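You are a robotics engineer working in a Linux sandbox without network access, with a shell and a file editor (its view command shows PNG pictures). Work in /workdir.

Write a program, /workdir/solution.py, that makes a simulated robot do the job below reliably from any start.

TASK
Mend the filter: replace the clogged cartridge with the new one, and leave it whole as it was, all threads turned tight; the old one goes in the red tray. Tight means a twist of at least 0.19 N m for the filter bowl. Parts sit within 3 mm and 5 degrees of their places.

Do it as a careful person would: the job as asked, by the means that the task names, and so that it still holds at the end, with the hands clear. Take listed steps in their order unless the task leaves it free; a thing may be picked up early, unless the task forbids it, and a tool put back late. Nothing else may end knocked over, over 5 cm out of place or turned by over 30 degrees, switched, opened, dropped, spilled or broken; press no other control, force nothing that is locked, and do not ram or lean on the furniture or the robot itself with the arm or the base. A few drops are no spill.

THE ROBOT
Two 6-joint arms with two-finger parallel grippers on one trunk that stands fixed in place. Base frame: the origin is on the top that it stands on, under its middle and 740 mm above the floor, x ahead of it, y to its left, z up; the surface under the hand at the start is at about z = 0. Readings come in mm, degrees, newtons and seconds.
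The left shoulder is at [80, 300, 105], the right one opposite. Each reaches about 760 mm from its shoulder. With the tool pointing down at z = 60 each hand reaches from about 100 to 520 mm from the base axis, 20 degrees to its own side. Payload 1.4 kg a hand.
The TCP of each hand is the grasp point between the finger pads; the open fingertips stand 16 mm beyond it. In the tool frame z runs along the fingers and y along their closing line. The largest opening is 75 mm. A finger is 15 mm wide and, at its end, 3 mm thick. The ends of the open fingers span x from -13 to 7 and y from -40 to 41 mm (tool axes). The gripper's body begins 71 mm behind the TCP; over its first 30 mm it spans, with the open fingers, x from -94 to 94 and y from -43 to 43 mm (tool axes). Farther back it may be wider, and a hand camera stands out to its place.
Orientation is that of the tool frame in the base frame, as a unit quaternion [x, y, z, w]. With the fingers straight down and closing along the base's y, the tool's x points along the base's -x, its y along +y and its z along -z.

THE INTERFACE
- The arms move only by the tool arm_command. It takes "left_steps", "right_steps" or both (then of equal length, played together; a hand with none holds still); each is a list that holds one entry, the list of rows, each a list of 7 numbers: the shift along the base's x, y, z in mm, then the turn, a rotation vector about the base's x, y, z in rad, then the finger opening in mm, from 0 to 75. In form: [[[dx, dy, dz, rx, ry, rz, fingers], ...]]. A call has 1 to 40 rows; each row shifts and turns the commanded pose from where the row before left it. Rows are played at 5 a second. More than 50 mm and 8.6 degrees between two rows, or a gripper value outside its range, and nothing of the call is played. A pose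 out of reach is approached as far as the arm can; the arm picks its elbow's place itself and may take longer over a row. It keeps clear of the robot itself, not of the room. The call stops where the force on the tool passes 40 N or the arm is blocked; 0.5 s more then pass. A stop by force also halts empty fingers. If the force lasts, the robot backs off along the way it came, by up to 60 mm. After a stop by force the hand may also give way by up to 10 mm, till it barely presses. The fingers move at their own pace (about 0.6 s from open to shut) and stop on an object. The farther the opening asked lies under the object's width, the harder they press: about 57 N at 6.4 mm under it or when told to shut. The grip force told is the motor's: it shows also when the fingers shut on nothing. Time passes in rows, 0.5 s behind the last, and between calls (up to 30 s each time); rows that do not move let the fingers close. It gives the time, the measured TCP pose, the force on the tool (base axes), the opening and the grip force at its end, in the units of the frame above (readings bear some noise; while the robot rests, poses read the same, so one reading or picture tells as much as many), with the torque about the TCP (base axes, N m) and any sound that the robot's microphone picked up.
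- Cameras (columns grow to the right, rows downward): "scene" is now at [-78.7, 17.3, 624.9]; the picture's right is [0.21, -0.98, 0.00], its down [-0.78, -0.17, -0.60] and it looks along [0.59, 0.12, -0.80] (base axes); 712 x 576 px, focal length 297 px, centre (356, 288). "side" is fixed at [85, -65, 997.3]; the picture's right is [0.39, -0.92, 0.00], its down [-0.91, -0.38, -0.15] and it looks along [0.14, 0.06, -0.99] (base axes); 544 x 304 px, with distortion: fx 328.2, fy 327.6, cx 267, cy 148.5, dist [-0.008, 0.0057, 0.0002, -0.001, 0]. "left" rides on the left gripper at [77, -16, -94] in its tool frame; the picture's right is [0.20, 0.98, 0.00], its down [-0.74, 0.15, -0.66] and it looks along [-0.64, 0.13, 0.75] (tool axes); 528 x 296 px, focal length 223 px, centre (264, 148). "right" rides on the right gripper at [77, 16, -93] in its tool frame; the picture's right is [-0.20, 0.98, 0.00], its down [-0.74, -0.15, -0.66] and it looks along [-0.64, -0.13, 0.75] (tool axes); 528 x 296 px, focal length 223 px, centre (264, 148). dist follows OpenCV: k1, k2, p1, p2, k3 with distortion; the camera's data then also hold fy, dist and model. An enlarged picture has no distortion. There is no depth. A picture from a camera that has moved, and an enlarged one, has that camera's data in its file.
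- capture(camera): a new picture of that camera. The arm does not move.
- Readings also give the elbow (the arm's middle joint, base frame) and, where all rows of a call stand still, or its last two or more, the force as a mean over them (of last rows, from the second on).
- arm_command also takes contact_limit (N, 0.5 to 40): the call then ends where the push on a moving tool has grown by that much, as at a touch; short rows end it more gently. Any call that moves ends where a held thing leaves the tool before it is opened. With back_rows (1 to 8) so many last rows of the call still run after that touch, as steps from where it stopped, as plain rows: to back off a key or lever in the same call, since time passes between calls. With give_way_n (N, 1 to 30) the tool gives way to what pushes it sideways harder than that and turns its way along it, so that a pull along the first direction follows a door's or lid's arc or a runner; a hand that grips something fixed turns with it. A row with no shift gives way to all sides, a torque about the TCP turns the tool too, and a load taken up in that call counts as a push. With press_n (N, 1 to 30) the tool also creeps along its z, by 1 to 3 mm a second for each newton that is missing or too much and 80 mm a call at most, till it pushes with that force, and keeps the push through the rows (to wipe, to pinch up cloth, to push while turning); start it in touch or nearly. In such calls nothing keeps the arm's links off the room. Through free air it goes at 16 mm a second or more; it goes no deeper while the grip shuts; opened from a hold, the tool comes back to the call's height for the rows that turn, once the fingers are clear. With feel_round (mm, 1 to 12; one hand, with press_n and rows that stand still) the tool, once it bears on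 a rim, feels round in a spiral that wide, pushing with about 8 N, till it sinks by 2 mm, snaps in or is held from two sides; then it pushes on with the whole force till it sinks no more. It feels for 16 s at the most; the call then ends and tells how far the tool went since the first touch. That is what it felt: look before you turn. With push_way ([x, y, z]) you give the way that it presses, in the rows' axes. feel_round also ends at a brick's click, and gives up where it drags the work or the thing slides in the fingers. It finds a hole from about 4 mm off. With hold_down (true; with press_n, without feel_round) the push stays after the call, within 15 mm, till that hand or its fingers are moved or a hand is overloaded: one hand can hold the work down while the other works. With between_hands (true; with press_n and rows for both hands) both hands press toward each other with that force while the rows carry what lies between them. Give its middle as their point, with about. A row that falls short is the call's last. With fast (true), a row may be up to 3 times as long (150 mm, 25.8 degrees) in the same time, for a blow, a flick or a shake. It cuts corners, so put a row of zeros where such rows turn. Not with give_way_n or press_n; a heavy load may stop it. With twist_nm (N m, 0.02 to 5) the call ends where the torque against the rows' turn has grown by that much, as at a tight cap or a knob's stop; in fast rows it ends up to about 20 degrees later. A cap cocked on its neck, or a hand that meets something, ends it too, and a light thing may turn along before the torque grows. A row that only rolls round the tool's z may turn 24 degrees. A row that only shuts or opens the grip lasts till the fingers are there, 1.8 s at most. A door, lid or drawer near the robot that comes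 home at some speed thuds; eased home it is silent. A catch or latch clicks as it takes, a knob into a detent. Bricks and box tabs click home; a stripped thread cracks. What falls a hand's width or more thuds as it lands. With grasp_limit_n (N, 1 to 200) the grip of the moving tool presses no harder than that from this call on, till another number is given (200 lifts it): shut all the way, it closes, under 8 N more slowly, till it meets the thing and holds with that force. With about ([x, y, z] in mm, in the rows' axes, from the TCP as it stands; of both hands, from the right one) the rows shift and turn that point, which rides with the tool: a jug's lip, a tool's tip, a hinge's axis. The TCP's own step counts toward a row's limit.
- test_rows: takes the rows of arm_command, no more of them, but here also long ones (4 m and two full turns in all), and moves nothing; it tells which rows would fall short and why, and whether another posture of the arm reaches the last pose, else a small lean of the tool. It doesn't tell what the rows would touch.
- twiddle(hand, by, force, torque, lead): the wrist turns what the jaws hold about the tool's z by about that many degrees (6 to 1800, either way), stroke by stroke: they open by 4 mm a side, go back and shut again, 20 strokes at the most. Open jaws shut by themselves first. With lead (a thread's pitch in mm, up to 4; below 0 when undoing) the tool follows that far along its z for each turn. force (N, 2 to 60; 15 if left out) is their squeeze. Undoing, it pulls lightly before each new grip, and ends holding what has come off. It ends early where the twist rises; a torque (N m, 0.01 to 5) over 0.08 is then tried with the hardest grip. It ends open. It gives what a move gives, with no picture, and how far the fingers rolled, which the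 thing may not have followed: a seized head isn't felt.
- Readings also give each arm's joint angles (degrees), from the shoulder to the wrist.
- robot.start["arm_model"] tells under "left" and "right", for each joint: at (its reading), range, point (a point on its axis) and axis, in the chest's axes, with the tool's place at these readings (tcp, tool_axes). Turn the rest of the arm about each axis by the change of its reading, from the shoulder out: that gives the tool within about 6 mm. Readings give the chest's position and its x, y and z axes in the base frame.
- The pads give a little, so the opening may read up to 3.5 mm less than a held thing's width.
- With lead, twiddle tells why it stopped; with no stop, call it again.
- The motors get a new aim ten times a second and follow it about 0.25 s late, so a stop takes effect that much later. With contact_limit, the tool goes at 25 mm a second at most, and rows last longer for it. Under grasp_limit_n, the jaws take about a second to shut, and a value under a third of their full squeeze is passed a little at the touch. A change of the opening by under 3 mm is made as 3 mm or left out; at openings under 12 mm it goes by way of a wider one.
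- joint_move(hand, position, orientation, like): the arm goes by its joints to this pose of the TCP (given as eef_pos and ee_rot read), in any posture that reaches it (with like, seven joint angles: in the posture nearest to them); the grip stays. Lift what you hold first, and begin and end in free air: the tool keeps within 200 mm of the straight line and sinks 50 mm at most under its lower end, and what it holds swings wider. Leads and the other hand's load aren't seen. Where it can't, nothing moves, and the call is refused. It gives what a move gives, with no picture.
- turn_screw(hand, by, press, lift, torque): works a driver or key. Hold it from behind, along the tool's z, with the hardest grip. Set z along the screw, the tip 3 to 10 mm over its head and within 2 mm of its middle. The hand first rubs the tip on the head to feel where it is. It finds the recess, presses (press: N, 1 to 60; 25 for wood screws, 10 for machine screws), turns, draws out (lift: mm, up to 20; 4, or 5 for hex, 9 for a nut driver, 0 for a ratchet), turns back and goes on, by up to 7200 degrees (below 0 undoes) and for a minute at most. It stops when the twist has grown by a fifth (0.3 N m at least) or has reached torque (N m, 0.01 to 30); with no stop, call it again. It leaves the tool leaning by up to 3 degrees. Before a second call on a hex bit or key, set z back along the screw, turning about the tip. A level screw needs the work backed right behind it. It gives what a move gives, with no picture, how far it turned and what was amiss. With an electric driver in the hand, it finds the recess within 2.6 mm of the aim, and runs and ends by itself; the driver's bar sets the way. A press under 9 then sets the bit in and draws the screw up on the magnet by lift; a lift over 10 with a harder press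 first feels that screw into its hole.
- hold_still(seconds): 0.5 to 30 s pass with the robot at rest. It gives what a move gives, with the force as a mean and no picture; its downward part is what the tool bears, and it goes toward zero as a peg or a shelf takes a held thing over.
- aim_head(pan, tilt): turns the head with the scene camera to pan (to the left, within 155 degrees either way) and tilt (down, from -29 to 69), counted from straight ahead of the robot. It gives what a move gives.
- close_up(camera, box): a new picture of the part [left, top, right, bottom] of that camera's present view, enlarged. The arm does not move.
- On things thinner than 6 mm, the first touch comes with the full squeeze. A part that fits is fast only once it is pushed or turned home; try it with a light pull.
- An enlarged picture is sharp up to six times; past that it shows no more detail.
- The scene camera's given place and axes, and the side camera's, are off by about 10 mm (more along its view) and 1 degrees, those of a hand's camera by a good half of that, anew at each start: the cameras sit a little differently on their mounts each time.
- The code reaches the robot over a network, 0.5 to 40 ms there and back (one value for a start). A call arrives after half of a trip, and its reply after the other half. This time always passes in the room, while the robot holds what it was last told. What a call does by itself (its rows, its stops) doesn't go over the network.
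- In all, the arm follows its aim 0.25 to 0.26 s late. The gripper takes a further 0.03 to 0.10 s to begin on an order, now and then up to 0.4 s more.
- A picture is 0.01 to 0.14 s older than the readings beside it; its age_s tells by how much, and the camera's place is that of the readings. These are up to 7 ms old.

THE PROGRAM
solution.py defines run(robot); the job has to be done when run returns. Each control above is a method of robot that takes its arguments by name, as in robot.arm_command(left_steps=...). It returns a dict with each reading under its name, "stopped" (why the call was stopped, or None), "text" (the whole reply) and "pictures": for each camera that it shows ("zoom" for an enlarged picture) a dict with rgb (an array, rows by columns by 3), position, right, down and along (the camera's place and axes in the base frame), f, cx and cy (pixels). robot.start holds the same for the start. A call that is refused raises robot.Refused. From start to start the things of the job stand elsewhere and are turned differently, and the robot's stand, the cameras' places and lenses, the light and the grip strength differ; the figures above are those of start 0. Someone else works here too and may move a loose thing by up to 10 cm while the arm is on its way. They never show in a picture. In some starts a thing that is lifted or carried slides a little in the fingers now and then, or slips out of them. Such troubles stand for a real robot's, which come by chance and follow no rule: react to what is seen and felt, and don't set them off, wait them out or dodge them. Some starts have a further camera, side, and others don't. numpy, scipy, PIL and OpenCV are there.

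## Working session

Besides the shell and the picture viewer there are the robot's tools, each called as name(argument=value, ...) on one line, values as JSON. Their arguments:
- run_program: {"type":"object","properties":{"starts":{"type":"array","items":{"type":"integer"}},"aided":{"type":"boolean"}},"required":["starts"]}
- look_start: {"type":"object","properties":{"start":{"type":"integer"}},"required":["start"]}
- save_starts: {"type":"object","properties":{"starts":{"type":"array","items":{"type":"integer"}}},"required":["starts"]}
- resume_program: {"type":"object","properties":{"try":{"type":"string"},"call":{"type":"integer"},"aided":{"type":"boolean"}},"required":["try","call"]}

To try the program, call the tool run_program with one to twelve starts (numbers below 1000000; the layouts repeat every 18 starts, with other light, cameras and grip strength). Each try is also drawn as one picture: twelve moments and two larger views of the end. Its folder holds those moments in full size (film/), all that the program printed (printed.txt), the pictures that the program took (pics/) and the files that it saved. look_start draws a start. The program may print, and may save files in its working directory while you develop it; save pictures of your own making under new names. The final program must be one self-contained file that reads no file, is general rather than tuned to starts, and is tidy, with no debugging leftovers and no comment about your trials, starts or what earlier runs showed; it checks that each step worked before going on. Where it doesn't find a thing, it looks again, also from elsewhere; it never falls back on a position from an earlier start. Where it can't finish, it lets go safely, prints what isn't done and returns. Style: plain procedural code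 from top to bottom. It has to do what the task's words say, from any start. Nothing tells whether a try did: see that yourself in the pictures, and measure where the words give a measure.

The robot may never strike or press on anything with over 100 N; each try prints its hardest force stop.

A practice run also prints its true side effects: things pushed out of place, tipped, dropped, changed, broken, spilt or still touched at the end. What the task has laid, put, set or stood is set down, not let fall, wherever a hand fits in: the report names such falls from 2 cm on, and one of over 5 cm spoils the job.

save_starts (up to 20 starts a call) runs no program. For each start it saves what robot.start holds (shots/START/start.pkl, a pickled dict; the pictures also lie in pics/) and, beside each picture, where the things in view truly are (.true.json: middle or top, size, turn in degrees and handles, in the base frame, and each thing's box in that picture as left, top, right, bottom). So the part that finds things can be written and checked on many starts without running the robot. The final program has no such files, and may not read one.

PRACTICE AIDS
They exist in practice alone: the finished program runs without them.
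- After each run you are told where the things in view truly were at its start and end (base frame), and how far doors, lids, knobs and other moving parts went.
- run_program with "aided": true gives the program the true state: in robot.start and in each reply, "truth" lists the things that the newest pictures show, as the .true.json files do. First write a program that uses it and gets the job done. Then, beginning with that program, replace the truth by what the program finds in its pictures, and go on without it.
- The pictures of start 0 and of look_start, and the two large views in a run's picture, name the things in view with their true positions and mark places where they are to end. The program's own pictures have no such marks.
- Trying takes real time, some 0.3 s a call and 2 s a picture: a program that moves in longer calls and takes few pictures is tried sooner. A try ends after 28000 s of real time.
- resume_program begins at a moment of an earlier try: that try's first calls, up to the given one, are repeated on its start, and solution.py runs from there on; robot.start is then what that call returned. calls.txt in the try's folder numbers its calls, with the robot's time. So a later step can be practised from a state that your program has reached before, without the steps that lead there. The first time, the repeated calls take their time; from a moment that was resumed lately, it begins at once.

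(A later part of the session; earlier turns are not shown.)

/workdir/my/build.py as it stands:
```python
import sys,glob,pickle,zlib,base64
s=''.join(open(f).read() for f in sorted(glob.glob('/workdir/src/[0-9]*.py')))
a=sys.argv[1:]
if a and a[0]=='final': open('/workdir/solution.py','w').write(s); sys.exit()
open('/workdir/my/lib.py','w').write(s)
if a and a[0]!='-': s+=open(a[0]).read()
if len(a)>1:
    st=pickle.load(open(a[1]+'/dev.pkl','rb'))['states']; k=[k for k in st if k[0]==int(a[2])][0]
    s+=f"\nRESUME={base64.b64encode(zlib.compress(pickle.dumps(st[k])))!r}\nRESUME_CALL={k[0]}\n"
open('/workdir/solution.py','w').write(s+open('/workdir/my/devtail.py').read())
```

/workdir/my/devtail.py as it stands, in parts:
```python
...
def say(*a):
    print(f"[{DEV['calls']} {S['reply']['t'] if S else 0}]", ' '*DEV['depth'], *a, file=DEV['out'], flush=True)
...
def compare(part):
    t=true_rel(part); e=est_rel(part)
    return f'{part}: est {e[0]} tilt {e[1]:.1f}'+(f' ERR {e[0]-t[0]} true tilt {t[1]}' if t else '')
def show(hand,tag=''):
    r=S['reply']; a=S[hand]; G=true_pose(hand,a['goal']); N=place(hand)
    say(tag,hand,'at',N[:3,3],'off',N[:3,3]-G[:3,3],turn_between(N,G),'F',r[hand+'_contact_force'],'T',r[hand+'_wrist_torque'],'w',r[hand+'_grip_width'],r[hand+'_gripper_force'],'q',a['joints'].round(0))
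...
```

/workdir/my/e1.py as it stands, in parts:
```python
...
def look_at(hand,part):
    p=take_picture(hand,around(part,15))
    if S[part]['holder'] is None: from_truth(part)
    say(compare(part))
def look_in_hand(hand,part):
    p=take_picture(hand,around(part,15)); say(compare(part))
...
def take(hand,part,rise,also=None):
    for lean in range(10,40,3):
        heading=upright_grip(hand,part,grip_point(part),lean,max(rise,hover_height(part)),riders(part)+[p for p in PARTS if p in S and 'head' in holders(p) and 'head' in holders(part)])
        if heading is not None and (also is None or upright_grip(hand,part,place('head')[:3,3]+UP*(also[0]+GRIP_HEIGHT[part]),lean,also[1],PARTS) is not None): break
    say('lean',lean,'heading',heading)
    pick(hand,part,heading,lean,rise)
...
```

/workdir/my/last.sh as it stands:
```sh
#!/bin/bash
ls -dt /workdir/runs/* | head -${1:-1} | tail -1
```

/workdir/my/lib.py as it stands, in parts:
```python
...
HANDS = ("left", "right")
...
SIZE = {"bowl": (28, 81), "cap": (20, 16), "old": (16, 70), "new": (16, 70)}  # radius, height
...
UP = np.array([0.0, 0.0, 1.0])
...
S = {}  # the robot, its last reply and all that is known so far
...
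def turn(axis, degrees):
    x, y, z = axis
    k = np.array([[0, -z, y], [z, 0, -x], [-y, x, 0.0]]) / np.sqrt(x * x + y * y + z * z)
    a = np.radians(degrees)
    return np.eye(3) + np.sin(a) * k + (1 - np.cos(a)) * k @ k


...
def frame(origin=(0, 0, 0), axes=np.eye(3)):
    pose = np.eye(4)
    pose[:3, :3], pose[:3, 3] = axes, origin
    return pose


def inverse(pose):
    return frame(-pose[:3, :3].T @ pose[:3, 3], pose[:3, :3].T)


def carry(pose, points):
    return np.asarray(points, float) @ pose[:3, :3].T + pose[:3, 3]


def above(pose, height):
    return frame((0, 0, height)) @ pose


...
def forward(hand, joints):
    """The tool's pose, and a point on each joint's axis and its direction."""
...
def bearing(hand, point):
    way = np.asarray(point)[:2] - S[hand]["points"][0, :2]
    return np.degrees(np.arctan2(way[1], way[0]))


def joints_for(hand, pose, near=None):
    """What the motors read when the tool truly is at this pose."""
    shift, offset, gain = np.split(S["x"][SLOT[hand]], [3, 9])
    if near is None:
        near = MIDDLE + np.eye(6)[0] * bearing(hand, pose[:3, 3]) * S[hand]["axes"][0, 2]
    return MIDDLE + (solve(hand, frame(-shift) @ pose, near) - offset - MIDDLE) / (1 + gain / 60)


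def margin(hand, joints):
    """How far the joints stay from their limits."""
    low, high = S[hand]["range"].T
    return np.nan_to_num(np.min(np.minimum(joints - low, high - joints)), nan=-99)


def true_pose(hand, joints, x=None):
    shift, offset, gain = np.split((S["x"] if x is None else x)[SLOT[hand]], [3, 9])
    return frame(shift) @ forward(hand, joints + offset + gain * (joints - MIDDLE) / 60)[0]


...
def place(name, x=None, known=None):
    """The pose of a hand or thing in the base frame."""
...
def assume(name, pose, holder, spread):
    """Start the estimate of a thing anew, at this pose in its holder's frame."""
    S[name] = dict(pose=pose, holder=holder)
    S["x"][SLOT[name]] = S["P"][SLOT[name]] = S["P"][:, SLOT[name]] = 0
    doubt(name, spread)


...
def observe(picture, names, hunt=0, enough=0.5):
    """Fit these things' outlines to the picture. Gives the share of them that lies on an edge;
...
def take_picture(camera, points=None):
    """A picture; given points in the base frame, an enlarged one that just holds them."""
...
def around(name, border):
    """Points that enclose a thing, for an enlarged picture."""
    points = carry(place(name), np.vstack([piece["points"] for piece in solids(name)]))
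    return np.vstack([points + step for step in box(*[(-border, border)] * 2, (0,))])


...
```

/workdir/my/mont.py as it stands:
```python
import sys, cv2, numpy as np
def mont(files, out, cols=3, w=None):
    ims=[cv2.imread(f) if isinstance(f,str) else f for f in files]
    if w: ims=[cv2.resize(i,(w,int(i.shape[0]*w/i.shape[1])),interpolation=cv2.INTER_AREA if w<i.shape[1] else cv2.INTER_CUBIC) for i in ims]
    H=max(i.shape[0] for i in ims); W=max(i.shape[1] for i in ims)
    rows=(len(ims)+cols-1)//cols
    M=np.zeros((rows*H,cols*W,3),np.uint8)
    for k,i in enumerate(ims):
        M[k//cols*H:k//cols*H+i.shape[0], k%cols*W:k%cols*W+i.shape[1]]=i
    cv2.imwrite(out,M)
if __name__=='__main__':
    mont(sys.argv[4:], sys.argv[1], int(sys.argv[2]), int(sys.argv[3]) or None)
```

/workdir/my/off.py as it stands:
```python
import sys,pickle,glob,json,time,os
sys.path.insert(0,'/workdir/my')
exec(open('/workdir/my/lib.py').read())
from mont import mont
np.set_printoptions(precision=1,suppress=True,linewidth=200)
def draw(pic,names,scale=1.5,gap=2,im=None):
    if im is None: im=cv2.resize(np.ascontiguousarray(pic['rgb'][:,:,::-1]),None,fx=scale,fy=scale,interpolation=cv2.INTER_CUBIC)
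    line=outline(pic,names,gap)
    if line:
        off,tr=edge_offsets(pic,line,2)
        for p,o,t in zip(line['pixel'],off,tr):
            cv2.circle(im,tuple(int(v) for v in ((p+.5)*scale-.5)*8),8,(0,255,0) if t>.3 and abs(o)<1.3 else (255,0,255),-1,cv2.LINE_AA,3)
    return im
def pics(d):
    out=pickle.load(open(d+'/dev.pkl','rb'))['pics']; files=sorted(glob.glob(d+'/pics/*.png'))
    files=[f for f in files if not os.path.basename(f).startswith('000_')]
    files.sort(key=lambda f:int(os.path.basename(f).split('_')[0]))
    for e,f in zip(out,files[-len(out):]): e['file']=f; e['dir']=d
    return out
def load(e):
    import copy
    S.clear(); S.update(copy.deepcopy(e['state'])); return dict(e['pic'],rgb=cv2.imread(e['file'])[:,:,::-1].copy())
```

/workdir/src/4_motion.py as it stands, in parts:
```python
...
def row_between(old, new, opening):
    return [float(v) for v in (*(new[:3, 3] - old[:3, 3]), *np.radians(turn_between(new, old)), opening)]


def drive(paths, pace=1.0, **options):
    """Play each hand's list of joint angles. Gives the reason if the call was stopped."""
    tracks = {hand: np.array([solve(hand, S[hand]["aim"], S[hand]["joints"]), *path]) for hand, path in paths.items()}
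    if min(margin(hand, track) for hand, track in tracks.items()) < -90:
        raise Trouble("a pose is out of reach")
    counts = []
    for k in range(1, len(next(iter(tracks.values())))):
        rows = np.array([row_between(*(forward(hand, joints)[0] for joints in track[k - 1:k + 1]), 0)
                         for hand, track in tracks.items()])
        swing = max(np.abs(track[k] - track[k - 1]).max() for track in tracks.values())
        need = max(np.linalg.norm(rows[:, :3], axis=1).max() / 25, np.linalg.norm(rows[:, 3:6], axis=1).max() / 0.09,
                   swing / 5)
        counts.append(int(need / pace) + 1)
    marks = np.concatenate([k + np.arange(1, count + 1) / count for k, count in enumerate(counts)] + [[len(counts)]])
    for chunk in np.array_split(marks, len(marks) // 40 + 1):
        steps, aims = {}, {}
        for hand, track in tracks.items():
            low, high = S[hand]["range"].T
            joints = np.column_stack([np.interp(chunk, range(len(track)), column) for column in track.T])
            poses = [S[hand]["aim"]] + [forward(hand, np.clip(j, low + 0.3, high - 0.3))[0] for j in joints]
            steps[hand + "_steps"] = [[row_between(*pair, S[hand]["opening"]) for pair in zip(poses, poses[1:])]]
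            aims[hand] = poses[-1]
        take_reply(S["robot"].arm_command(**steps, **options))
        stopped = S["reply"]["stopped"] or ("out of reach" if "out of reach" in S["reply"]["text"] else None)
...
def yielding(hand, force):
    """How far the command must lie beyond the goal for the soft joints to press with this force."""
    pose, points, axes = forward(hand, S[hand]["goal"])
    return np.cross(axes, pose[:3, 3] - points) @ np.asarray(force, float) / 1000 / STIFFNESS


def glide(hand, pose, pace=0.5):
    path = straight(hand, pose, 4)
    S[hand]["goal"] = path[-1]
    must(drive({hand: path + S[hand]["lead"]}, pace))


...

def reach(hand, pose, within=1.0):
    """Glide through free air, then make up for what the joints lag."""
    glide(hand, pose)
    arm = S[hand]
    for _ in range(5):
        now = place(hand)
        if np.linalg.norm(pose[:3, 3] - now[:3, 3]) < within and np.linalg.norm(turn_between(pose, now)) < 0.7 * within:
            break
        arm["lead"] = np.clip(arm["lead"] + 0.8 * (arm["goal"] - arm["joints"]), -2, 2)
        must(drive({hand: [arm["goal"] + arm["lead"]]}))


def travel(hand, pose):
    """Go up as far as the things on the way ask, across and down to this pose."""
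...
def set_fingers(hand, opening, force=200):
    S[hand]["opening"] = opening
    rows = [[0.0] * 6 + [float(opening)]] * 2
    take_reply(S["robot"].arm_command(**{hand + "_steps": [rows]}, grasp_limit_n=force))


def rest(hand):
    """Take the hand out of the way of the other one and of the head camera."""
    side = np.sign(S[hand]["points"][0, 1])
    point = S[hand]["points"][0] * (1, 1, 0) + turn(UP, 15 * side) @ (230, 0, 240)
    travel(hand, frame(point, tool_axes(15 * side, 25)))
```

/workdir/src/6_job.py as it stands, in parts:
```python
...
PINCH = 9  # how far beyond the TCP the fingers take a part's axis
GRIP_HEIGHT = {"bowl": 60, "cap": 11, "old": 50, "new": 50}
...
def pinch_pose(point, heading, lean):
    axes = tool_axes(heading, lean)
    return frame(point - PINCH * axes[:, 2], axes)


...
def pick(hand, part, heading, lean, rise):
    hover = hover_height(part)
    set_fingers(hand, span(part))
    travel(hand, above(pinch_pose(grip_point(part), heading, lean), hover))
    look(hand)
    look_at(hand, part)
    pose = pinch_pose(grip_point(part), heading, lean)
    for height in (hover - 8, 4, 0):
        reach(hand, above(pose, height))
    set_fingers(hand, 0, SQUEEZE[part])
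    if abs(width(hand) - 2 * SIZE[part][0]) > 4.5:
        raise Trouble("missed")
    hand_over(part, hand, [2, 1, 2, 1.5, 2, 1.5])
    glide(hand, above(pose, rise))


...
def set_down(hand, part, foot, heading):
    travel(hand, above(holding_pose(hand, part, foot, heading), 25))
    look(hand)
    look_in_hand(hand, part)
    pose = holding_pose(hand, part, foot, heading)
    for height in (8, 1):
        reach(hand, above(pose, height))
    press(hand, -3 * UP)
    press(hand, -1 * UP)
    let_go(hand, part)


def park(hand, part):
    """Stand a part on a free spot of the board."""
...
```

```bash
cd /workdir; cat $(my/last.sh)/log.txt | cut -c1-230
```

```text
[0 0.0]  > find_filter
[2 0.0]   observe 2 scene ['head', 'board'] share 0.98 [-12.8   2.6 -11.1] [-0.  -0.3 -0.3]
[2 0.0]  > find_tray
[3 0.0]   observe 3 scene ['tray'] share 1.00 [-0.  -0.1  0. ] [0. 0. 0.]
[4 0.0]  > calibrate left
[4 0.0]   observe None left ['left'] share 0.87 [0. 0. 0.] [-0. -0. -0.]
[6 4.3]   observe 6 left ['head', 'board', 'cap'] share 0.96 [-21.6  -4.8   9.2] [-2.  -1.8 -0.7] cap: est [  0.  -0. 126.] tilt 0.0 ERR [ 0. -0.  0.] true tilt 0
[8 7.8]   observe 8 left ['head', 'board', 'cap'] share 0.98 [ 2.7 -3.1 -4.1] [-0.8  0.2  0.5] cap: est [ -0.   -0.1 126. ] tilt 0.0 ERR [-0.  -0.1 -0. ] true tilt 0
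[10 13.2]   observe 10 left ['head', 'board', 'cap'] share 0.95 [1.5 0.7 0.2] [-0.5  0.   0. ] cap: est [ -0.   -0.  125.9] tilt 0.0 ERR [-0.  -0.  -0.1] true tilt 0
[12 16.7]   observe 12 left ['head', 'board', 'cap'] share 0.97 [0.3 0.4 0.1] [-0.   0.1  0.3] cap: est [ -0.   -0.  125.9] tilt 0.0 ERR [-0.  -0.  -0.1] true tilt 0
[12 16.7]  > rest left
[13 20.8]  > calibrate right
[13 20.8]   observe None right ['right'] share 0.85 [ 0. -0.  0.] [-0. -0.  0.]
[15 24.4]   observe 15 right ['head', 'board', 'cap'] share 0.98 [-6.4  8.5  7.9] [ 0.9 -3.7  0. ] cap: est [ -0.   -0.  125.9] tilt 0.0 ERR [-0.  -0.  -0.1] true tilt 0
[17 27.8]   observe 17 right ['head', 'board', 'cap'] share 0.93 [ 4.5  1.2 -1.3] [ 0.9 -0.5  0.2] cap: est [ -0.   -0.1 125.8] tilt 0.0 ERR [-0.  -0.1 -0.2] true tilt 0
[19 33.5]   observe 19 right ['head', 'board', 'cap'] share 0.97 [-0.8 -0.5 -0.5] [0.1 0.5 0.1] cap: est [ -0.   -0.1 125.8] tilt 0.1 ERR [-0.  -0.1 -0.2] true tilt 0
[21 36.9]   observe 21 right ['head', 'board', 'cap'] share 0.98 [-0.2  0.3  0.2] [ 0.  -0.1  0.1] cap: est [ -0.   -0.1 125.7] tilt 0.1 ERR [-0.  -0.1 -0.3] true tilt 0
[21 36.9]  > rest right
[22 41.0]  > unscrew
[22 41.0]   right 84
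[24 44.9]   observe 24 right ['head', 'board', 'cap'] share 0.99 [ 1.9 -0.7 -0.2] [-0.1 -0.2 -0.2] cap: est [ -0.1  -0.1 125.7] tilt 0.1 ERR [-0.1 -0.1 -0.3] true tilt 0
[25 46.6]   reach(1) right at [306.7  -2.  134.5] off [ 0.2 -1.6  0.6] [-0.  -0.1 -0.1] F [-0.6, -0.7, 0.5] T [-0.05, 0.03, -0.01] w 75.0 0.0 q [49. 31. 61. 84. 88.  1.]
[27 49.1]   reach(2) right at [306.8  -0.3  83.4] off [-0.3 -0.6 -0.6] [-0.1 -0.  -0.1] F [-1.3, -1.2, -1.5] T [0.01, 0.01, 0.02] w 75.0 0.0 q [49. 37. 64. 82. 88.  1.]
[28 49.1]   observe 28 right ['head', 'board', 'cap'] share 0.94 [ 0.7 -0.8  1.8] [ 0.2 -0.3 -0.1] cap: est [ -0.1  -0.2 125.7] tilt 0.1 ERR [-0.1 -0.2 -0.3] true tilt 0
[34 58.4]   reach(5) right at [306.3   0.5  83.2] off [-0.4 -0.3 -0.8] [-0.2  0.2 -0. ] F [1.2, 0.1, -0.3] T [-0.02, 0.06, 0.0] w 75.0 0.0 q [43. 31. 75. 78. 88. 65.]
[35 60.1]   set_fingers(1) right at [306.    0.2  83.4] off [-0.7 -0.5 -0.6] [ 0.2  0.  -0. ] F [0.7, -0.1, 0.6] T [-0.04, -0.02, 0.02] w 55.2 23.4 q [43. 31. 75. 77. 88. 65.]
[36 61.1]   1 right at [306.1   0.3  83.5] off [-0.6 -0.4 -0.5] [ 0.3 -0.  -0.9] F [0.9, 1.4, 0.7] T [-0.13, 0.14, -0.11] w 55.2 23.3 q [43. 31. 75. 77. 88. 65.]
[37 62.0]   2 right at [305.9   0.4  83.5] off [-0.8 -0.3 -0.5] [ 0.2  0.1 -1.8] F [0.3, 0.2, 0.0] T [0.23, -0.13, -0.25] w 55.2 23.4 q [43. 31. 75. 77. 88. 65.]
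[38 63.0]   3 right at [305.6   1.1  83.3] off [-1.1  0.3 -0.8] [ 0.2  0.1 -2.1] F [-0.4, 0.1, 0.6] T [-0.1, 0.09, -0.28] w 55.2 23.2 q [44. 31. 75. 77. 88. 64.]
[39 63.9]   4 right at [306.    0.6  83.3] off [-0.7 -0.1 -0.7] [ 0.3  0.2 -2.7] F [0.6, 2.3, -0.8] T [-0.38, 0.17, -0.31] w 55.2 23.6 q [43. 31. 75. 77. 88. 64.]
[40 64.8]   5 right at [305.6   0.9  83.3] off [-1.1  0.1 -0.7] [ 0.2  0.1 -2.8] F [-1.4, -0.6, 0.5] T [-0.06, -0.01, -0.3] w 55.2 23.4 q [44. 31. 75. 77. 88. 63.]
[41 65.8]   6 right at [305.7   0.7  83.3] off [-1.   0.  -0.7] [ 0.3  0.2 -3.1] F [-0.3, 0.5, 0.3] T [-0.35, 0.15, -0.32] w 55.2 23.7 q [44. 31. 75. 77. 88. 62.]
[42 66.7]   8 right at [305.4   1.1  83.7] off [-1.3  0.4 -0.4] [ 0.4  0.  -2.8] F [2.0, 2.3, -1.4] T [-0.36, 0.22, -0.27] w 55.2 23.5 q [44. 31. 74. 77. 88. 60.]
[43 67.7]   10 right at [305.5   0.8  83.3] off [-1.2  0.1 -0.8] [ 0.2  0.2 -2.9] F [-1.8, -1.3, 0.0] T [0.05, -0.01, -0.36] w 55.2 23.9 q [44. 32. 74. 78. 88. 58.]
[44 68.6]   14 right at [305.6   0.7  83.3] off [-1.1  0.  -0.7] [ 0.4  0.1 -2.7] F [-0.3, -0.4, -0.5] T [-0.3, 0.12, -0.24] w 55.2 23.5 q [44. 32. 73. 78. 88. 54.]
[45 69.8]   20 right at [305.3   0.4  83.2] off [-1.4 -0.3 -0.8] [ 0.3  0.4 -2.1] F [-3.9, -4.2, -0.9] T [0.39, -0.1, -0.21] w 55.2 23.5 q [44. 34. 71. 79. 88. 48.]
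[46 70.9]   30 right at [305.5   0.4  83.5] off [-1.2 -0.4 -0.6] [ 0.4  0.6 -1. ] F [-1.5, -2.4, -0.2] T [0.19, -0.11, -0.07] w 55.2 23.8 q [45. 35. 68. 80. 88. 38.]
[47 72.4]   45 right at [305.9   0.2  83.7] off [-0.8 -0.5 -0.3] [ 0.6  0.2 -1.1] F [-2.1, -1.3, -0.2] T [-0.19, -0.04, -0.1] w 55.2 23.3 q [46. 36. 66. 80. 88. 24.]
[48 74.5]   70 right at [306.    0.2  84.3] off [-0.7 -0.6  0.3] [ 0.5  0.3 -0.9] F [1.1, 1.9, 0.8] T [-0.07, 0.03, -0.06] w 55.2 23.6 q [49. 37. 64. 81. 88.  2.]
[49 80.0]   turned right at [306.7   0.7  84.9] off [ 0.  -0.  -0.4] [-0.2  0.3 -0.9] F [0.3, 0.0, 1.2] T [0.28, -0.3, -0.01] w 55.0 23.2 q [ 55.  31.  74.  78.  88. -62.]
[50 81.2]   set_fingers(1) right at [307.2   0.1  83.8] off [ 0.5 -0.7 -1.5] [-0.1  0.5 -0.5] F [0.9, 1.1, 0.0] T [0.04, 0.0, -0.03] w 75.0 0.0 q [ 55.  31.  75.  78.  88. -63.]
[54 91.3]   reach(3) right at [306.7   0.7  83.9] off [ 0.   0.  -0.2] [ 0.2 -0.1 -0. ] F [0.3, 0.3, -0.4] T [0.02, 0.0, 0.02] w 75.0 0.1 q [43. 31. 75. 77. 88. 65.]
[55 93.1]   set_fingers(1) right at [305.9   0.3  84.6] off [-0.8 -0.5  0.6] [ 0.1 -0.1 -0.3] F [1.5, 2.2, 0.4] T [-0.27, 0.18, -0.04] w 55.2 23.8 q [43. 30. 75. 77. 88. 65.]
[57 103.4]   turned right at [306.9  -0.   86. ] off [ 0.2 -0.7  0.8] [-0.2  0.3 -0.6] F [0.5, 1.1, 1.1] T [-0.12, -0.02, -0.05] w 55.2 23.9 q [ 55.  31.  74.  78.  88. -63.]
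[58 104.5]   set_fingers(1) right at [307.    0.   85.7] off [ 0.3 -0.7  0.5] [-0.2  0.3 -0.1] F [-0.1, -0.2, 0.0] T [-0.04, 0.01, -0.03] w 75.0 0.0 q [ 55.  31.  75.  78.  88. -63.]
[60 112.8]   reach(1) right at [306.4   1.5  84.4] off [-0.3  0.8  0.3] [ 0.  -0.2  0.2] F [-0.3, 0.3, -0.3] T [0.02, -0.02, 0.02] w 75.0 0.0 q [44. 31. 75. 78. 88. 65.]
[61 114.8]   set_fingers(1) right at [306.6  -0.1  85.2] off [-0.1 -0.9  1.2] [ 0.  -0.2  0.1] F [0.7, -0.7, 0.5] T [-0.14, 0.03, -0.01] w 55.2 24.0 q [43. 31. 75. 78. 88. 65.]
[63 125.0]   turned right at [307.2   0.   86.9] off [ 0.5 -0.7  1.7] [-0.1  0.2 -0.2] F [0.4, 1.3, 1.9] T [-0.09, -0.04, -0.05] w 55.2 23.6 q [ 55.  31.  74.  78.  88. -63.]
[64 126.2]   set_fingers(1) right at [306.9   0.2  84. ] off [ 0.2 -0.5 -1.2] [-0.1  0.3  0.2] F [1.3, 1.0, 0.5] T [-0.02, -0.01, 0.03] w 75.0 0.1 q [ 55.  31.  75.  78.  88. -63.]
[67 135.4]   reach(2) right at [307.1   1.6  84.3] off [0.4 0.9 0.2] [ 0.1 -0.2  0.1] F [1.7, 0.4, 0.4] T [0.01, 0.01, 0.02] w 75.0 0.0 q [43. 31. 75. 77. 88. 65.]
[68 137.1]   set_fingers(1) right at [306.3   0.2  84.3] off [-0.4 -0.6  0.3] [-0.2  0.1 -0.1] F [-0.1, -0.2, 0.5] T [0.04, -0.06, 0.0] w 55.0 23.9 q [43. 31. 75. 78. 88. 65.]
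[70 147.4]   turned right at [307.7  -0.2  85.7] off [ 1.  -0.9  0.4] [-0.3  0.3 -0.4] F [-1.2, -0.6, 0.7] T [0.33, -0.44, -0.05] w 54.8 23.7 q [ 55.  31.  74.  78.  88. -63.]
[71 148.6]   set_fingers(1) right at [307.4  -0.3  85.3] off [ 0.7 -1.   0.1] [-0.4  0.4 -0.2] F [1.0, 0.7, -0.5] T [-0.01, 0.02, 0.0] w 74.8 0.0 q [ 55.  31.  74.  78.  88. -63.]
[74 157.8]   reach(2) right at [306.6   1.4  84.4] off [-0.1  0.7  0.4] [ 0.  -0.1 -0.1] F [1.8, 1.9, -0.4] T [-0.01, -0.04, 0.02] w 74.8 0.1 q [44. 31. 75. 78. 88. 65.]
[75 159.5]   set_fingers(1) right at [306.8  -0.   84.3] off [ 0.1 -0.8  0.3] [-0.2 -0.  -0.5] F [2.0, 2.9, 0.9] T [-0.1, 0.01, 0.0] w 54.6 23.4 q [43. 31. 75. 78. 88. 65.]
[77 170.0]   turned right at [308.7  -1.1  85.8] off [ 2.  -1.8  0.5] [-0.3  0.1  0.2] F [-4.6, -2.2, 0.0] T [0.03, -0.29, -0.06] w 54.6 23.7 q [ 55.  31.  75.  78.  88. -64.]
[78 171.2]   set_fingers(1) right at [308.    0.8  85.4] off [1.3 0.1 0.2] [-0.1 -0.1  0.6] F [1.2, 1.4, 0.2] T [-0.02, -0.04, 0.0] w 74.6 0.2 q [ 55.  31.  75.  78.  88. -64.]
[80 179.5]   reach(1) right at [306.2   0.7  84. ] off [-0.5 -0.  -0. ] [-0.3 -0.  -0. ] F [0.4, -0.6, -0.8] T [-0.04, 0.05, 0.0] w 74.6 0.0 q [44. 31. 75. 78. 89. 65.]
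[81 181.2]   set_fingers(1) right at [305.9   0.6  85.2] off [-0.8 -0.2  1.2] [-0.1 -0.1 -0. ] F [0.9, 2.1, 1.2] T [-0.39, 0.24, 0.06] w 55.0 22.4 q [44. 31. 75. 78. 88. 65.]
[83 191.5]   turned right at [308.5  -1.1  86.8] off [ 1.9 -1.8  1.6] [-0.2  0.2  0.7] F [-0.8, -0.1, 1.0] T [-0.14, 0.13, -0.07] w 55.0 22.6 q [ 55.  31.  75.  78.  88. -64.]
[84 192.7]   set_fingers(1) right at [307.9  -0.3  86.6] off [ 1.2 -1.   1.4] [-0.3  0.3  0.9] F [-1.4, -0.4, -0.5] T [-0.01, 0.02, 0.0] w 75.0 0.1 q [ 55.  31.  74.  79.  88. -64.]
[87 201.9]   reach(2) right at [306.5   0.   83.8] off [-0.2 -0.7 -0.2] [-0.1  0.   0.1] F [1.3, 1.2, 0.9] T [0.03, 0.02, 0.03] w 75.0 0.1 q [43. 31. 75. 78. 88. 65.]
[88 203.6]   set_fingers(1) right at [306.    0.2  85.3] off [-0.7 -0.5  1.3] [ 0.2  0.  -0. ] F [-2.3, -1.5, 0.2] T [0.14, -0.14, 0.0] w 55.2 23.7 q [43. 31. 75. 78. 88. 65.]
[90 213.9]   turned right at [307.8  -0.5  87. ] off [ 1.1 -1.2  1.8] [-0.5  0.2  0.7] F [0.6, -0.4, 1.3] T [-0.05, -0.07, -0.01] w 55.2 23.8 q [ 55.  31.  74.  79.  88. -64.]
[91 215.3]   set_fingers(1) right at [309.1   1.1  85.9] off [2.4 0.3 0.7] [-0.2 -0.1  1. ] F [1.9, 2.8, 1.7] T [-0.05, -0.01, -0.07] w 75.0 0.1 q [ 55.  31.  74.  78.  88. -64.]
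[93 223.6]   reach(1) right at [306.9   0.   83.9] off [ 0.2 -0.7 -0.1] [-0.1  0.   0.3] F [0.7, 0.4, -0.3] T [-0.03, 0.0, 0.02] w 75.0 0.0 q [43. 31. 75. 78. 88. 65.]
[94 225.5]   set_fingers(1) right at [307.1  -0.   84.1] off [ 0.4 -0.8  0.1] [-0.  -0.2  0.3] F [0.0, 0.3, -1.0] T [0.01, 0.01, 0.02] w 55.2 23.1 q [43. 31. 75. 77. 88. 65.]
[96 235.9]   turned right at [307.8   0.6  85.7] off [ 1.1 -0.2  0.5] [-0.4  0.7  1.5] F [0.4, 1.2, 0.0] T [0.01, 0.02, -0.02] w 55.2 23.0 q [ 55.  31.  74.  79.  88. -65.]
[97 237.2]   press(1) right at [308.2  -2.   92. ] off [ 1.5 -2.7  6.8] [ 0.7 -0.2  0.7] F [0.3, 1.1, -0.6] T [-0.01, -0.01, 0.01] w 55.2 23.3 q [ 54.  29.  75.  78.  88. -64.]
[98 238.4]   press(1) right at [309.5  -3.7 100.4] off [ 2.8 -4.4 15.2] [ 1.1 -1.2  0.2] F [0.4, 0.8, -0.2] T [0.0, -0.03, -0.03] w 55.2 23.6 q [ 54.  28.  75.  78.  89. -64.]
[99 238.4]   TRUTH [('bowl', (array([  0.,  -4., 121.]), 2, -59.0))]
[100 239.9]   press(1) right at [306.5  -1.9  88.3] off [-0.2 -2.6  3.1] [0.8 0.2 0.3] F [-0.1, -0.2, -0.2] T [-0.01, 0.01, 0.01] w 55.2 23.7 q [ 55.  29.  76.  77.  88. -64.]
[101 241.1]   set_fingers(1) right at [307.5  -0.9  87.6] off [ 0.8 -1.6  2.4] [ 0.9 -0.   0.3] F [0.5, 0.6, 0.6] T [0.0, 0.0, -0.03] w 75.0 0.1 q [ 55.  29.  76.  77.  88. -64.]
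[105 251.4]   reach(3) right at [306.4   0.7  84.8] off [-0.3 -0.1  0.8] [-0.1 -0.1  0.3] F [0.9, -0.3, 0.2] T [-0.04, -0.05, -0.01] w 75.0 0.2 q [44. 31. 75. 78. 88. 65.]
[106 253.2]   set_fingers(1) right at [306.2   0.3  84.3] off [-0.5 -0.4  0.3] [-0.   0.2 -0.1] F [-0.4, 0.3, 0.1] T [0.03, -0.01, 0.02] w 54.8 23.9 q [43. 31. 75. 78. 88. 65.]
[108 263.5]   turned right at [308.2   0.   85.3] off [ 1.5 -0.7  0.1] [-0.3  0.8  1.6] F [0.5, -0.3, 0.8] T [0.0, 0.0, -0.03] w 54.8 23.7 q [ 55.  31.  74.  79.  88. -65.]
[109 264.8]   press(1) right at [307.1  -3.9  90.4] off [ 0.4 -4.6  5.2] [0.2 0.4 0.1] F [-0.4, -0.3, -1.3] T [0.02, -0.01, 0.03] w 54.8 23.5 q [ 54.  30.  75.  78.  88. -64.]
[110 266.0]   press(1) right at [309.3  -5.1 101.1] off [ 2.6 -5.9 15.9] [ 0.9 -1.  -0.2] F [0.9, 0.3, -0.9] T [0.03, 0.0, 0.0] w 54.8 23.3 q [ 54.  28.  75.  79.  89. -64.]
[111 266.0]   TRUTH [('bowl', (array([  0.,  -4., 122.]), 1, 67.0))]
[112 267.5]   press(1) right at [306.7  -3.5  87.3] off [-0.  -4.3  2.1] [ 0.5  0.6 -0.2] F [-2.1, -1.7, 0.4] T [0.01, -0.08, 0.01] w 54.8 23.9 q [ 54.  30.  76.  78.  87. -64.]
[113 268.7]   set_fingers(1) right at [305.6  -2.8  87.2] off [-1.  -3.6  2. ] [ 0.6  0.8 -0.2] F [-0.6, -0.7, -0.3] T [-0.02, -0.03, -0.01] w 74.8 0.1 q [ 54.  30.  76.  78.  87. -64.]
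[116 276.7]  lean 19 heading 50.629632008562005
[116 276.7]  > pick right bowl 50.629632008562005 19 80
[117 277.7]   set_fingers(1) right at [304.2  -2.3 175.6] off [-0.7 -0.9 -3. ] [0.2 0.7 0.2] F [-0.1, 0.3, 0.7] T [0.03, 0.01, -0.01] w 74.8 0.1 q [49. 20. 69. 76. 87.  1.]
[119 279.1]   observe 119 right ['head', 'board', 'cap'] share 0.97 [-1.4  0.9 -1. ] [-0.1  0.2  0.1] cap: est [ -0.   -0.2 125.7] tilt 0.1 ERR [-1.  -0.2 -0.3] true tilt 0
[120 279.1]   bowl: est [  0.1  -0.  106.5] tilt 0.0 ERR [ 0.1 -0.  -0.5] true tilt 0
[126 285.5]   reach(6) right at [304.8  -2.  171.3] off [-0.1 -0.4  1.8] [ 0.3 -0.2  0.2] F [-0.3, -0.5, 0.1] T [0.0, 0.01, 0.02] w 74.8 0.1 q [49. 18. 73. 73. 88.  0.]
[128 287.9]   reach(2) right at [305.5  -1.7 137.9] off [ 0.6 -0.1 -0.6] [0.  0.  0.1] F [0.6, 1.9, 0.8] T [0.0, 0.03, 0.01] w 74.8 0.1 q [49. 18. 81. 65. 88.  1.]
[129 289.5]   reach(1) right at [304.9  -0.9 134.4] off [ 0.1  0.7 -0.2] [-0.   0.   0.2] F [0.6, 1.3, 0.2] T [0.01, -0.01, -0.03] w 74.8 0.2 q [49. 18. 82. 64. 88.  1.]
[130 291.2]   set_fingers(1) right at [304.9  -1.2 133.5] off [ 0.1  0.4 -1.1] [-0.   0.   0.2] F [-0.8, -0.2, -1.2] T [0.06, -0.05, 0.01] w 55.0 23.5 q [49. 18. 82. 64. 88.  1.]
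[132 294.6]  bowl: est [ -0.9  -0.3 187.9] tilt 0.4 ERR [-0.9 -0.3 -0.1] true tilt 1
[132 294.6]  > park right bowl
[132 294.6]   > set_down right bowl 19.555862831431767
[134 298.2]    observe 134 right ['head', 'board'] share 1.00 [-0.3  3.   1.1] [ 0.2 -0.3  0.2]
[135 298.2]    bowl: est [  94.8 -174.3   79.3] tilt 1.2 ERR [-1.2  0.7 -0.7] true tilt 2
[141 304.5]    reach(6) right at [ 399.9 -179.1   89.3] off [-0.1 -0.2  2. ] [ 0.2 -0.2 -0.2] F [1.0, 0.6, 1.1] T [-0.02, 0.06, -0.03] w 55.0 24.1 q [18. 13. 99. 53. 88.  1.]
[145 308.9]    reach(4) right at [ 399.6 -179.    79.4] off [-0.4 -0.  -0.9] [-0.   0.1 -0. ] F [0.0, 0.2, 0.1] T [-0.04, 0.02, 0.02] w 55.0 24.2 q [ 18.  13. 100.  51.  88.   1.]
[146 310.0]    press(1) right at [ 399.4 -178.9   79.1] off [-0.6  0.1 -1.2] [-0.2  0.2  0. ] F [0.1, 1.7, 2.4] T [-0.04, 0.05, -0.03] w 55.0 23.7 q [ 18.  14. 100.  51.  88.   1.]
[147 311.2]    press(1) right at [ 399.4 -179.6   79.1] off [-0.6 -0.7 -1.3] [-0.   0.4 -0.2] F [-2.1, -0.4, -1.8] T [-0.04, -0.03, -0.01] w 55.0 24.1 q [ 18.  14. 100.  51.  88.   1.]
[148 312.3]    set_fingers(1) right at [ 399.3 -179.3   79.2] off [-0.7 -0.3 -1.1] [-0.1  0.2 -0.2] F [-0.2, -0.6, 0.2] T [0.01, 0.0, -0.01] w 75.0 0.1 q [ 18.  14. 100.  51.  88.   1.]
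[150 314.1]  observe 150 right ['head', 'board'] share 0.99 [-0.1 -0.3  0.1] [ 0.  -0.  -0.1]
[151 314.1]  bowl: est [  96.  -180.    52.9] tilt 0.0 ERR [ 0.  -0.  -0.1] true tilt 0
[151 314.1]  > rest right
[153 317.3]  real 578.6268937587738 cpu 3.556376412
```

```bash
cd /workdir; cat > my/v.py <<'EOF'
from off import *
d=sorted(glob.glob(f'/workdir/runs/{sys.argv[1]}*'))[0]; E={e['n']:e for e in pics(d)}; ims=[]
for a in sys.argv[3:]:
    n,*names=a.split(':'); p=load(E[int(n)]); names=[k for k in names if k]
    im=draw(p,names,600/p['rgb'].shape[1]) if names else cv2.resize(p['rgb'][:,:,::-1],None,fx=600/p['rgb'].shape[1],fy=600/p['rgb'].shape[1],interpolation=cv2.INTER_AREA)
    if im.shape[0]>400: im=im[(im.shape[0]-400)//2:][:400].copy()
    cv2.putText(im,n,(5,20),0,.6,(0,0,255),2); ims.append(im)
mont(ims,'/workdir/my/m.png',int(sys.argv[2]))
EOF
python3 my/v.py 013 3 120 132 134 135 151 153
```

```text
(no output)
```

View /workdir/my/m.png

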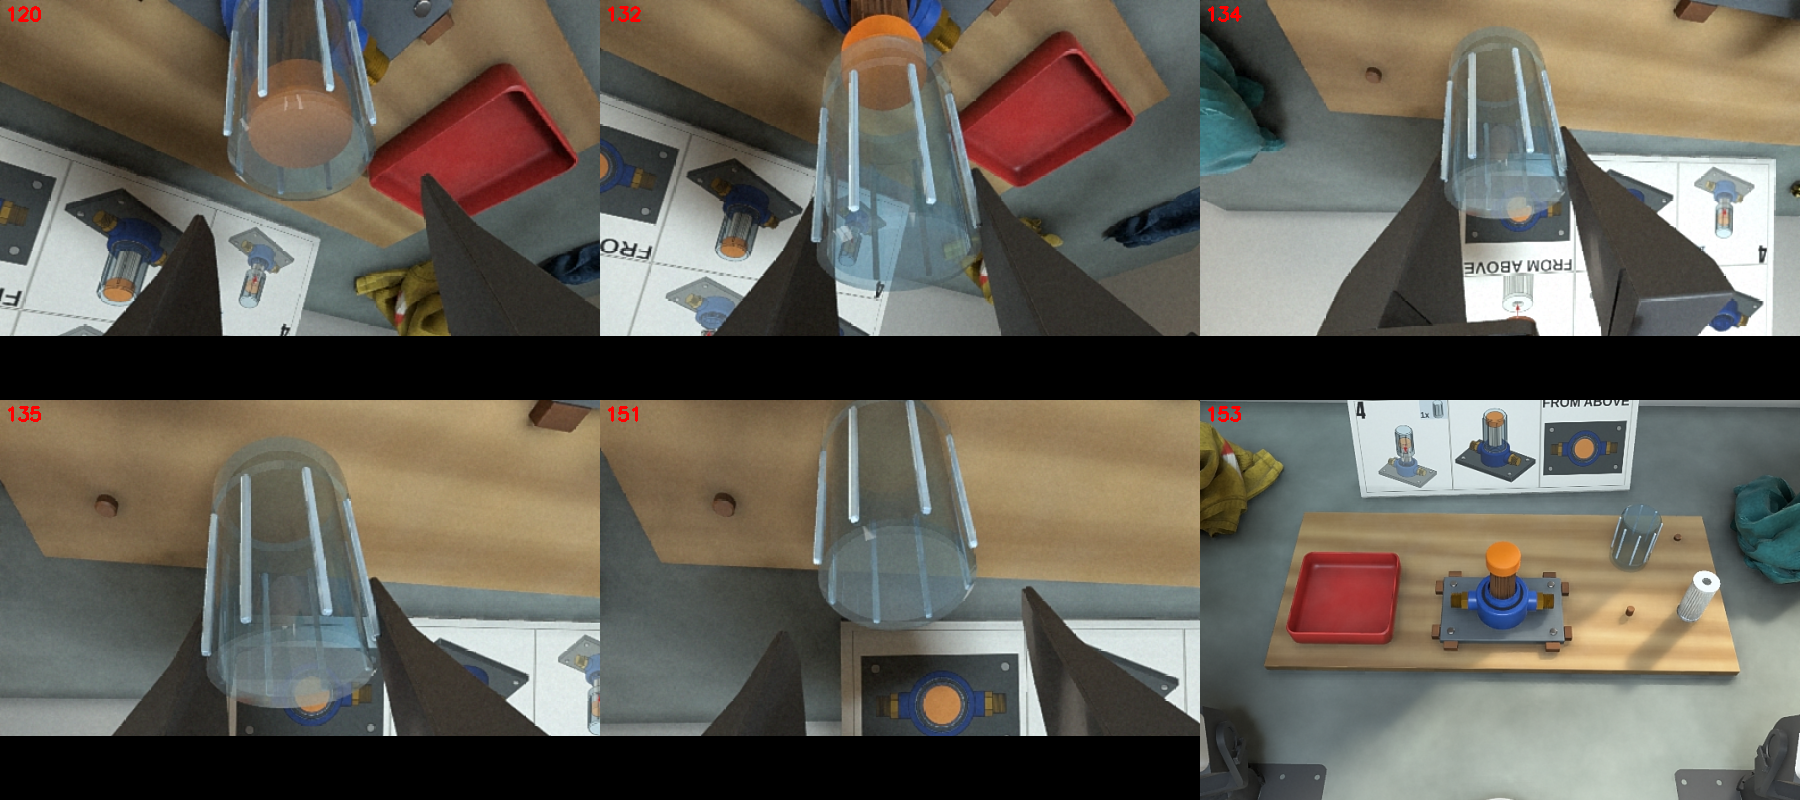

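```bash
cd /workdir; python3 - <<'EOF'
p='src/4_motion.py'; s=open(p).read()
a=s.index('    counts = []'); b=s.index('        steps, aims = {}, {}')
s=s[:a]+'''    need = 1e-6
    for hand, track in tracks.items():
        poses = [forward(hand, joints)[0] for joints in track]
        rows = np.array([row_between(*pair, 0) for pair in zip(poses, poses[1:])])
        need = np.maximum(need, np.max([np.linalg.norm(rows[:, :3], axis=1) / 30, np.linalg.norm(rows[:, 3:6], axis=1) / 0.11,
                                        np.abs(np.diff(track, axis=0)).max(axis=1) / 7], axis=0))
    clock = np.r_[0, np.cumsum(need)] / pace
    count = int(clock[-1]) + 1
    marks = np.interp(np.arange(1, count + 1) / count * clock[-1], clock, range(len(clock)))
    for chunk in np.array_split(marks, count // 40 + 1):
'''+s[b:]
s=s.replace('''def reach(hand, pose, within=1.0):''','''def reach(hand, pose, within=1.2):''').replace('for _ in range(5):\n        now = place(hand)','for _ in range(4):\n        now = place(hand)')
open(p,'w').write(s)
p='src/6_job.py'; s=open(p).read()
s=s.replace('''    for height in (hover - 8, 4, 0):
        reach(hand, above(pose, height))''','''    reach(hand, above(pose, hover - 8), 3)
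    reach(hand, above(pose, 4), 2)
    reach(hand, pose)''').replace('''    for height in (8, 1):
        reach(hand, above(pose, height))''','''    reach(hand, above(pose, 8), 3)
    reach(hand, above(pose, 1), 2)''')
s+='''

def other(hand):
    return HANDS[1 - HANDS.index(hand)]


def flipped(part):
    return frame((0, 0, SIZE[part][1]), turn((1, 0, 0), 180))


def meeting(hand):
    """Poses at which this hand holds the old cartridge level and the other takes its free end."""
    helper, plans = other(hand), []
    side = np.sign(S[hand]["points"][0, 1])
    grips = {hand: inverse(place("old")) @ place(hand),
             helper: flipped("old") @ pinch_pose(GRIP_HEIGHT["old"] * UP, 0, 10)}
    for ahead in (230, 260, 290):
        level = frame((ahead, -45 * side, 215), turn((1, 0, 0), -90 * side))
        best = {}
        for who, back in ((hand, 50), (helper, -70)):
            options = []
            for spin in range(0, 360, 30):
                there, away = (level @ frame(z * UP, turn(UP, spin)) @ grips[who] for z in (0, back))
                joints = np.array([joints_for(who, pose) for pose in (there, away)])
                options.append((min(margin(who, joints), 25) - 0.05 * np.nan_to_num(abs(joints[0, 5])), spin, there))
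            best[who] = max(options, key=lambda option: option[0])
        plans.append((min(best[hand][0], best[helper][0]), best[hand][2], best[helper][2]))
    return max(plans, key=lambda plan: plan[0])[1:]
'''
open(p,'w').write(s)
EOF
cat >> my/e1.py <<'EOF'
def resumed():
    hand,helper='right','left'
    S['bowl']['holder']=None
    assume('cap',frame((0,0,62)),'old',[.2,.2,.2,.3,.3,.01])
    take(hand,'cap',45)
    T=place('cap')@frame((0,0,-62)); assume('old',frame((0,0,-62)),'cap',[.3,.3,.3,.5,.5,.01])
    look_in_hand(hand,'old'); say(compare('cap'))
    mine,its=meeting(hand)
    travel(hand,mine); reach(hand,mine,2)
    look_in_hand(hand,'old')
    take_picture('scene',around('old',90)); say(compare('old'))
    grip=inverse(place('old'))@its
    grip[:3,3]=(flipped('old')@frame((0,0,GRIP_HEIGHT['old'])))[:3,3]-PINCH*grip[:3,2]
    set_fingers(helper,75)
    for back in (70,35):
        pose=place('old')@frame(-back*UP)@grip
        travel(helper,pose) if back==70 else reach(helper,pose,2)
        p=take_picture(helper); observe(p,['cap','old'],hunt=40,enough=.4)
        p=take_picture(helper,around('old',25)); observe(p,['cap','old'],hunt=10,enough=.4)
    pose=place('old')@grip
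    reach(helper,place('old')@frame(-6*UP)@grip,2); reach(helper,pose)
    take_picture(helper); take_picture('scene',around('old',60))
    set_fingers(helper,0,50); set_fingers(hand,0,50)
    take_picture(helper)
    axis=place('old')[:3,2]; gap=(place(hand)-place(helper))[:3,3]@axis
    for force in (3,6,9,12,15,18,22,26,30):
        drive({h:[S[h]['goal']+S[h]['lead']+yielding(h,s*force*axis)] for h,s in((hand,1),(helper,-1))},.2)
        show(hand,force);show(helper,force); d=(place(hand)-place(helper))[:3,3]@axis-gap; say('apart',d)
        if d>14: break
    assume('old',inverse(grip)@flipped('old'),helper,[2,1,2,2,2,2])
    for h,s in ((helper,-1),(hand,1)): glide(h,frame(s*35*axis)@true_pose(h,S[h]['goal']))
    take_picture('scene',around('cap',90)); take_picture(hand)
    park(hand,'cap'); look_at(hand,'cap'); rest(hand)
    foot=carry(place('tray'),(0,0,4))
    set_down(helper,'old',foot,bearing(helper,foot)); look_at(helper,'old'); rest(helper)
    take_picture('scene',around('board',60))
EOF
python3 my/build.py my/e1.py runs/013_start1 151
cat > my/t10.py <<'EOF'
from off import *
E=pics('runs/013_start1'); load(E[-1]); S['right']['joints']=joints_for('right',pinch_pose(np.array([300,0,129.]),50,16))
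assume('old',inverse(place('right'))@frame((300,0,56)),'right',[1]*6)
t=time.time(); a,b=meeting('right'); print(time.time()-t,a,b,joints_for('right',a),joints_for('left',b),sep='\n')
EOF
python3 my/t10.py
```

```text
0.27681493759155273
[[ -0.9   0.2   0.3 257.6]
 [  0.3   0.    1.  -36.7]
 [  0.2   1.   -0.  215.4]
 [  0.    0.    0.    1. ]]
[[ -0.9   0.5   0.2 258.6]
 [ -0.2  -0.   -1.   33.9]
 [ -0.5  -0.9   0.1 214.2]
 [  0.    0.    0.    1. ]]
[ 23.1 -19.1 154.9 -38.5  37.6  97.5]
[ 23.5 -11.3 153.5 -60.5  32.6  68.4]
```

resume_program(try="runs/013_start1", call=151, aided=true)

```text
start 1: the program ran to its end; ended at 352 s after 43 calls; force stops 0; side effects: old cartridge is still touched; centring cap is still touched; picture: runs/014_start1/film.png
truly, at the start (base frame, mm): new cartridge middle [303.0, -250.0, 47.0], turned -54.0 degrees; centring cap middle [300.0, 0.0, 126.0], turned -90.0 degrees; filter bowl middle [300.0, 0.0, 98.0], turned -90.0 degrees; clogged cartridge middle [300.0, 0.0, 91.0], turned -90.0 degrees; scrap tray top [310.0, 205.0, 16.0], turned -90.0 degrees; teal t-shirt middle [439.0, -408.0, 29.0], its own corners (two of the hem, then the upper outer ends) [[493.0, -392.0, 1.0], [481.0, -455.0, 1.0], [447.0, -508.0, 2.0], [394.0, -392.0, 1.0]], the middle of its top edge [444.0, -462.0, 27.0], 21% lying open; red tray middle [310.0, 205.0, 27.0], turned -90.0 degrees; yellow t-shirt middle [526.0, 456.0, 35.0], its own corners (two of the hem, then the upper outer ends) [[622.0, 470.0, 2.0], [535.0, 490.0, 2.0], [450.0, 523.0, 1.0], [565.0, 369.0, 1.0]], the middle of its top edge [440.0, 406.0, 9.0], 22% lying open; filter parts board middle [345.0, 0.0, 12.0], turned -90.0 degrees; filter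 head middle [300.0, 0.0, 42.0], turned -90.0 degrees; filter leaflet middle [620.0, 16.0, 133.0], turned -87.0 degrees
truly, at the end (base frame, mm): new cartridge middle [303.0, -250.0, 47.0], turned -54.0 degrees; centring cap middle [252.0, -60.0, 219.0], turned 180.0 degrees; filter bowl middle [396.0, -180.0, 53.0], turned 35.0 degrees; clogged cartridge middle [254.0, 42.0, 213.0], turned 180.0 degrees; scrap tray top [310.0, 205.0, 16.0], turned -90.0 degrees; filter head middle [300.0, 0.0, 42.0], turned -90.0 degrees; filter parts board middle [345.0, 0.0, 12.0], turned -90.0 degrees; red tray middle [310.0, 205.0, 27.0], turned -90.0 degrees; filter leaflet middle [620.0, 16.0, 133.0], turned -87.0 degrees; teal t-shirt middle [439.0, -408.0, 29.0], its own corners (two of the hem, then the upper outer ends) [[493.0, -392.0, 1.0], [481.0, -455.0, 1.0], [447.0, -508.0, 2.0], [394.0, -392.0, 1.0]], the middle of its top edge [444.0, -462.0, 27.0], 21% lying open
on.py", line 908, in resumed
    park(hand,'cap'); look_at(hand,'cap'); rest(hand)
    ~~~~^^^^^^^^^^^^
  File "solution.py", line 972, in g
    try: return f(*a,**k)
                ~^^^^^^^^
  File "solution.py", line 767, in park
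    raise Trouble("no free spot")
<run_path>.Trouble: no free spot
```

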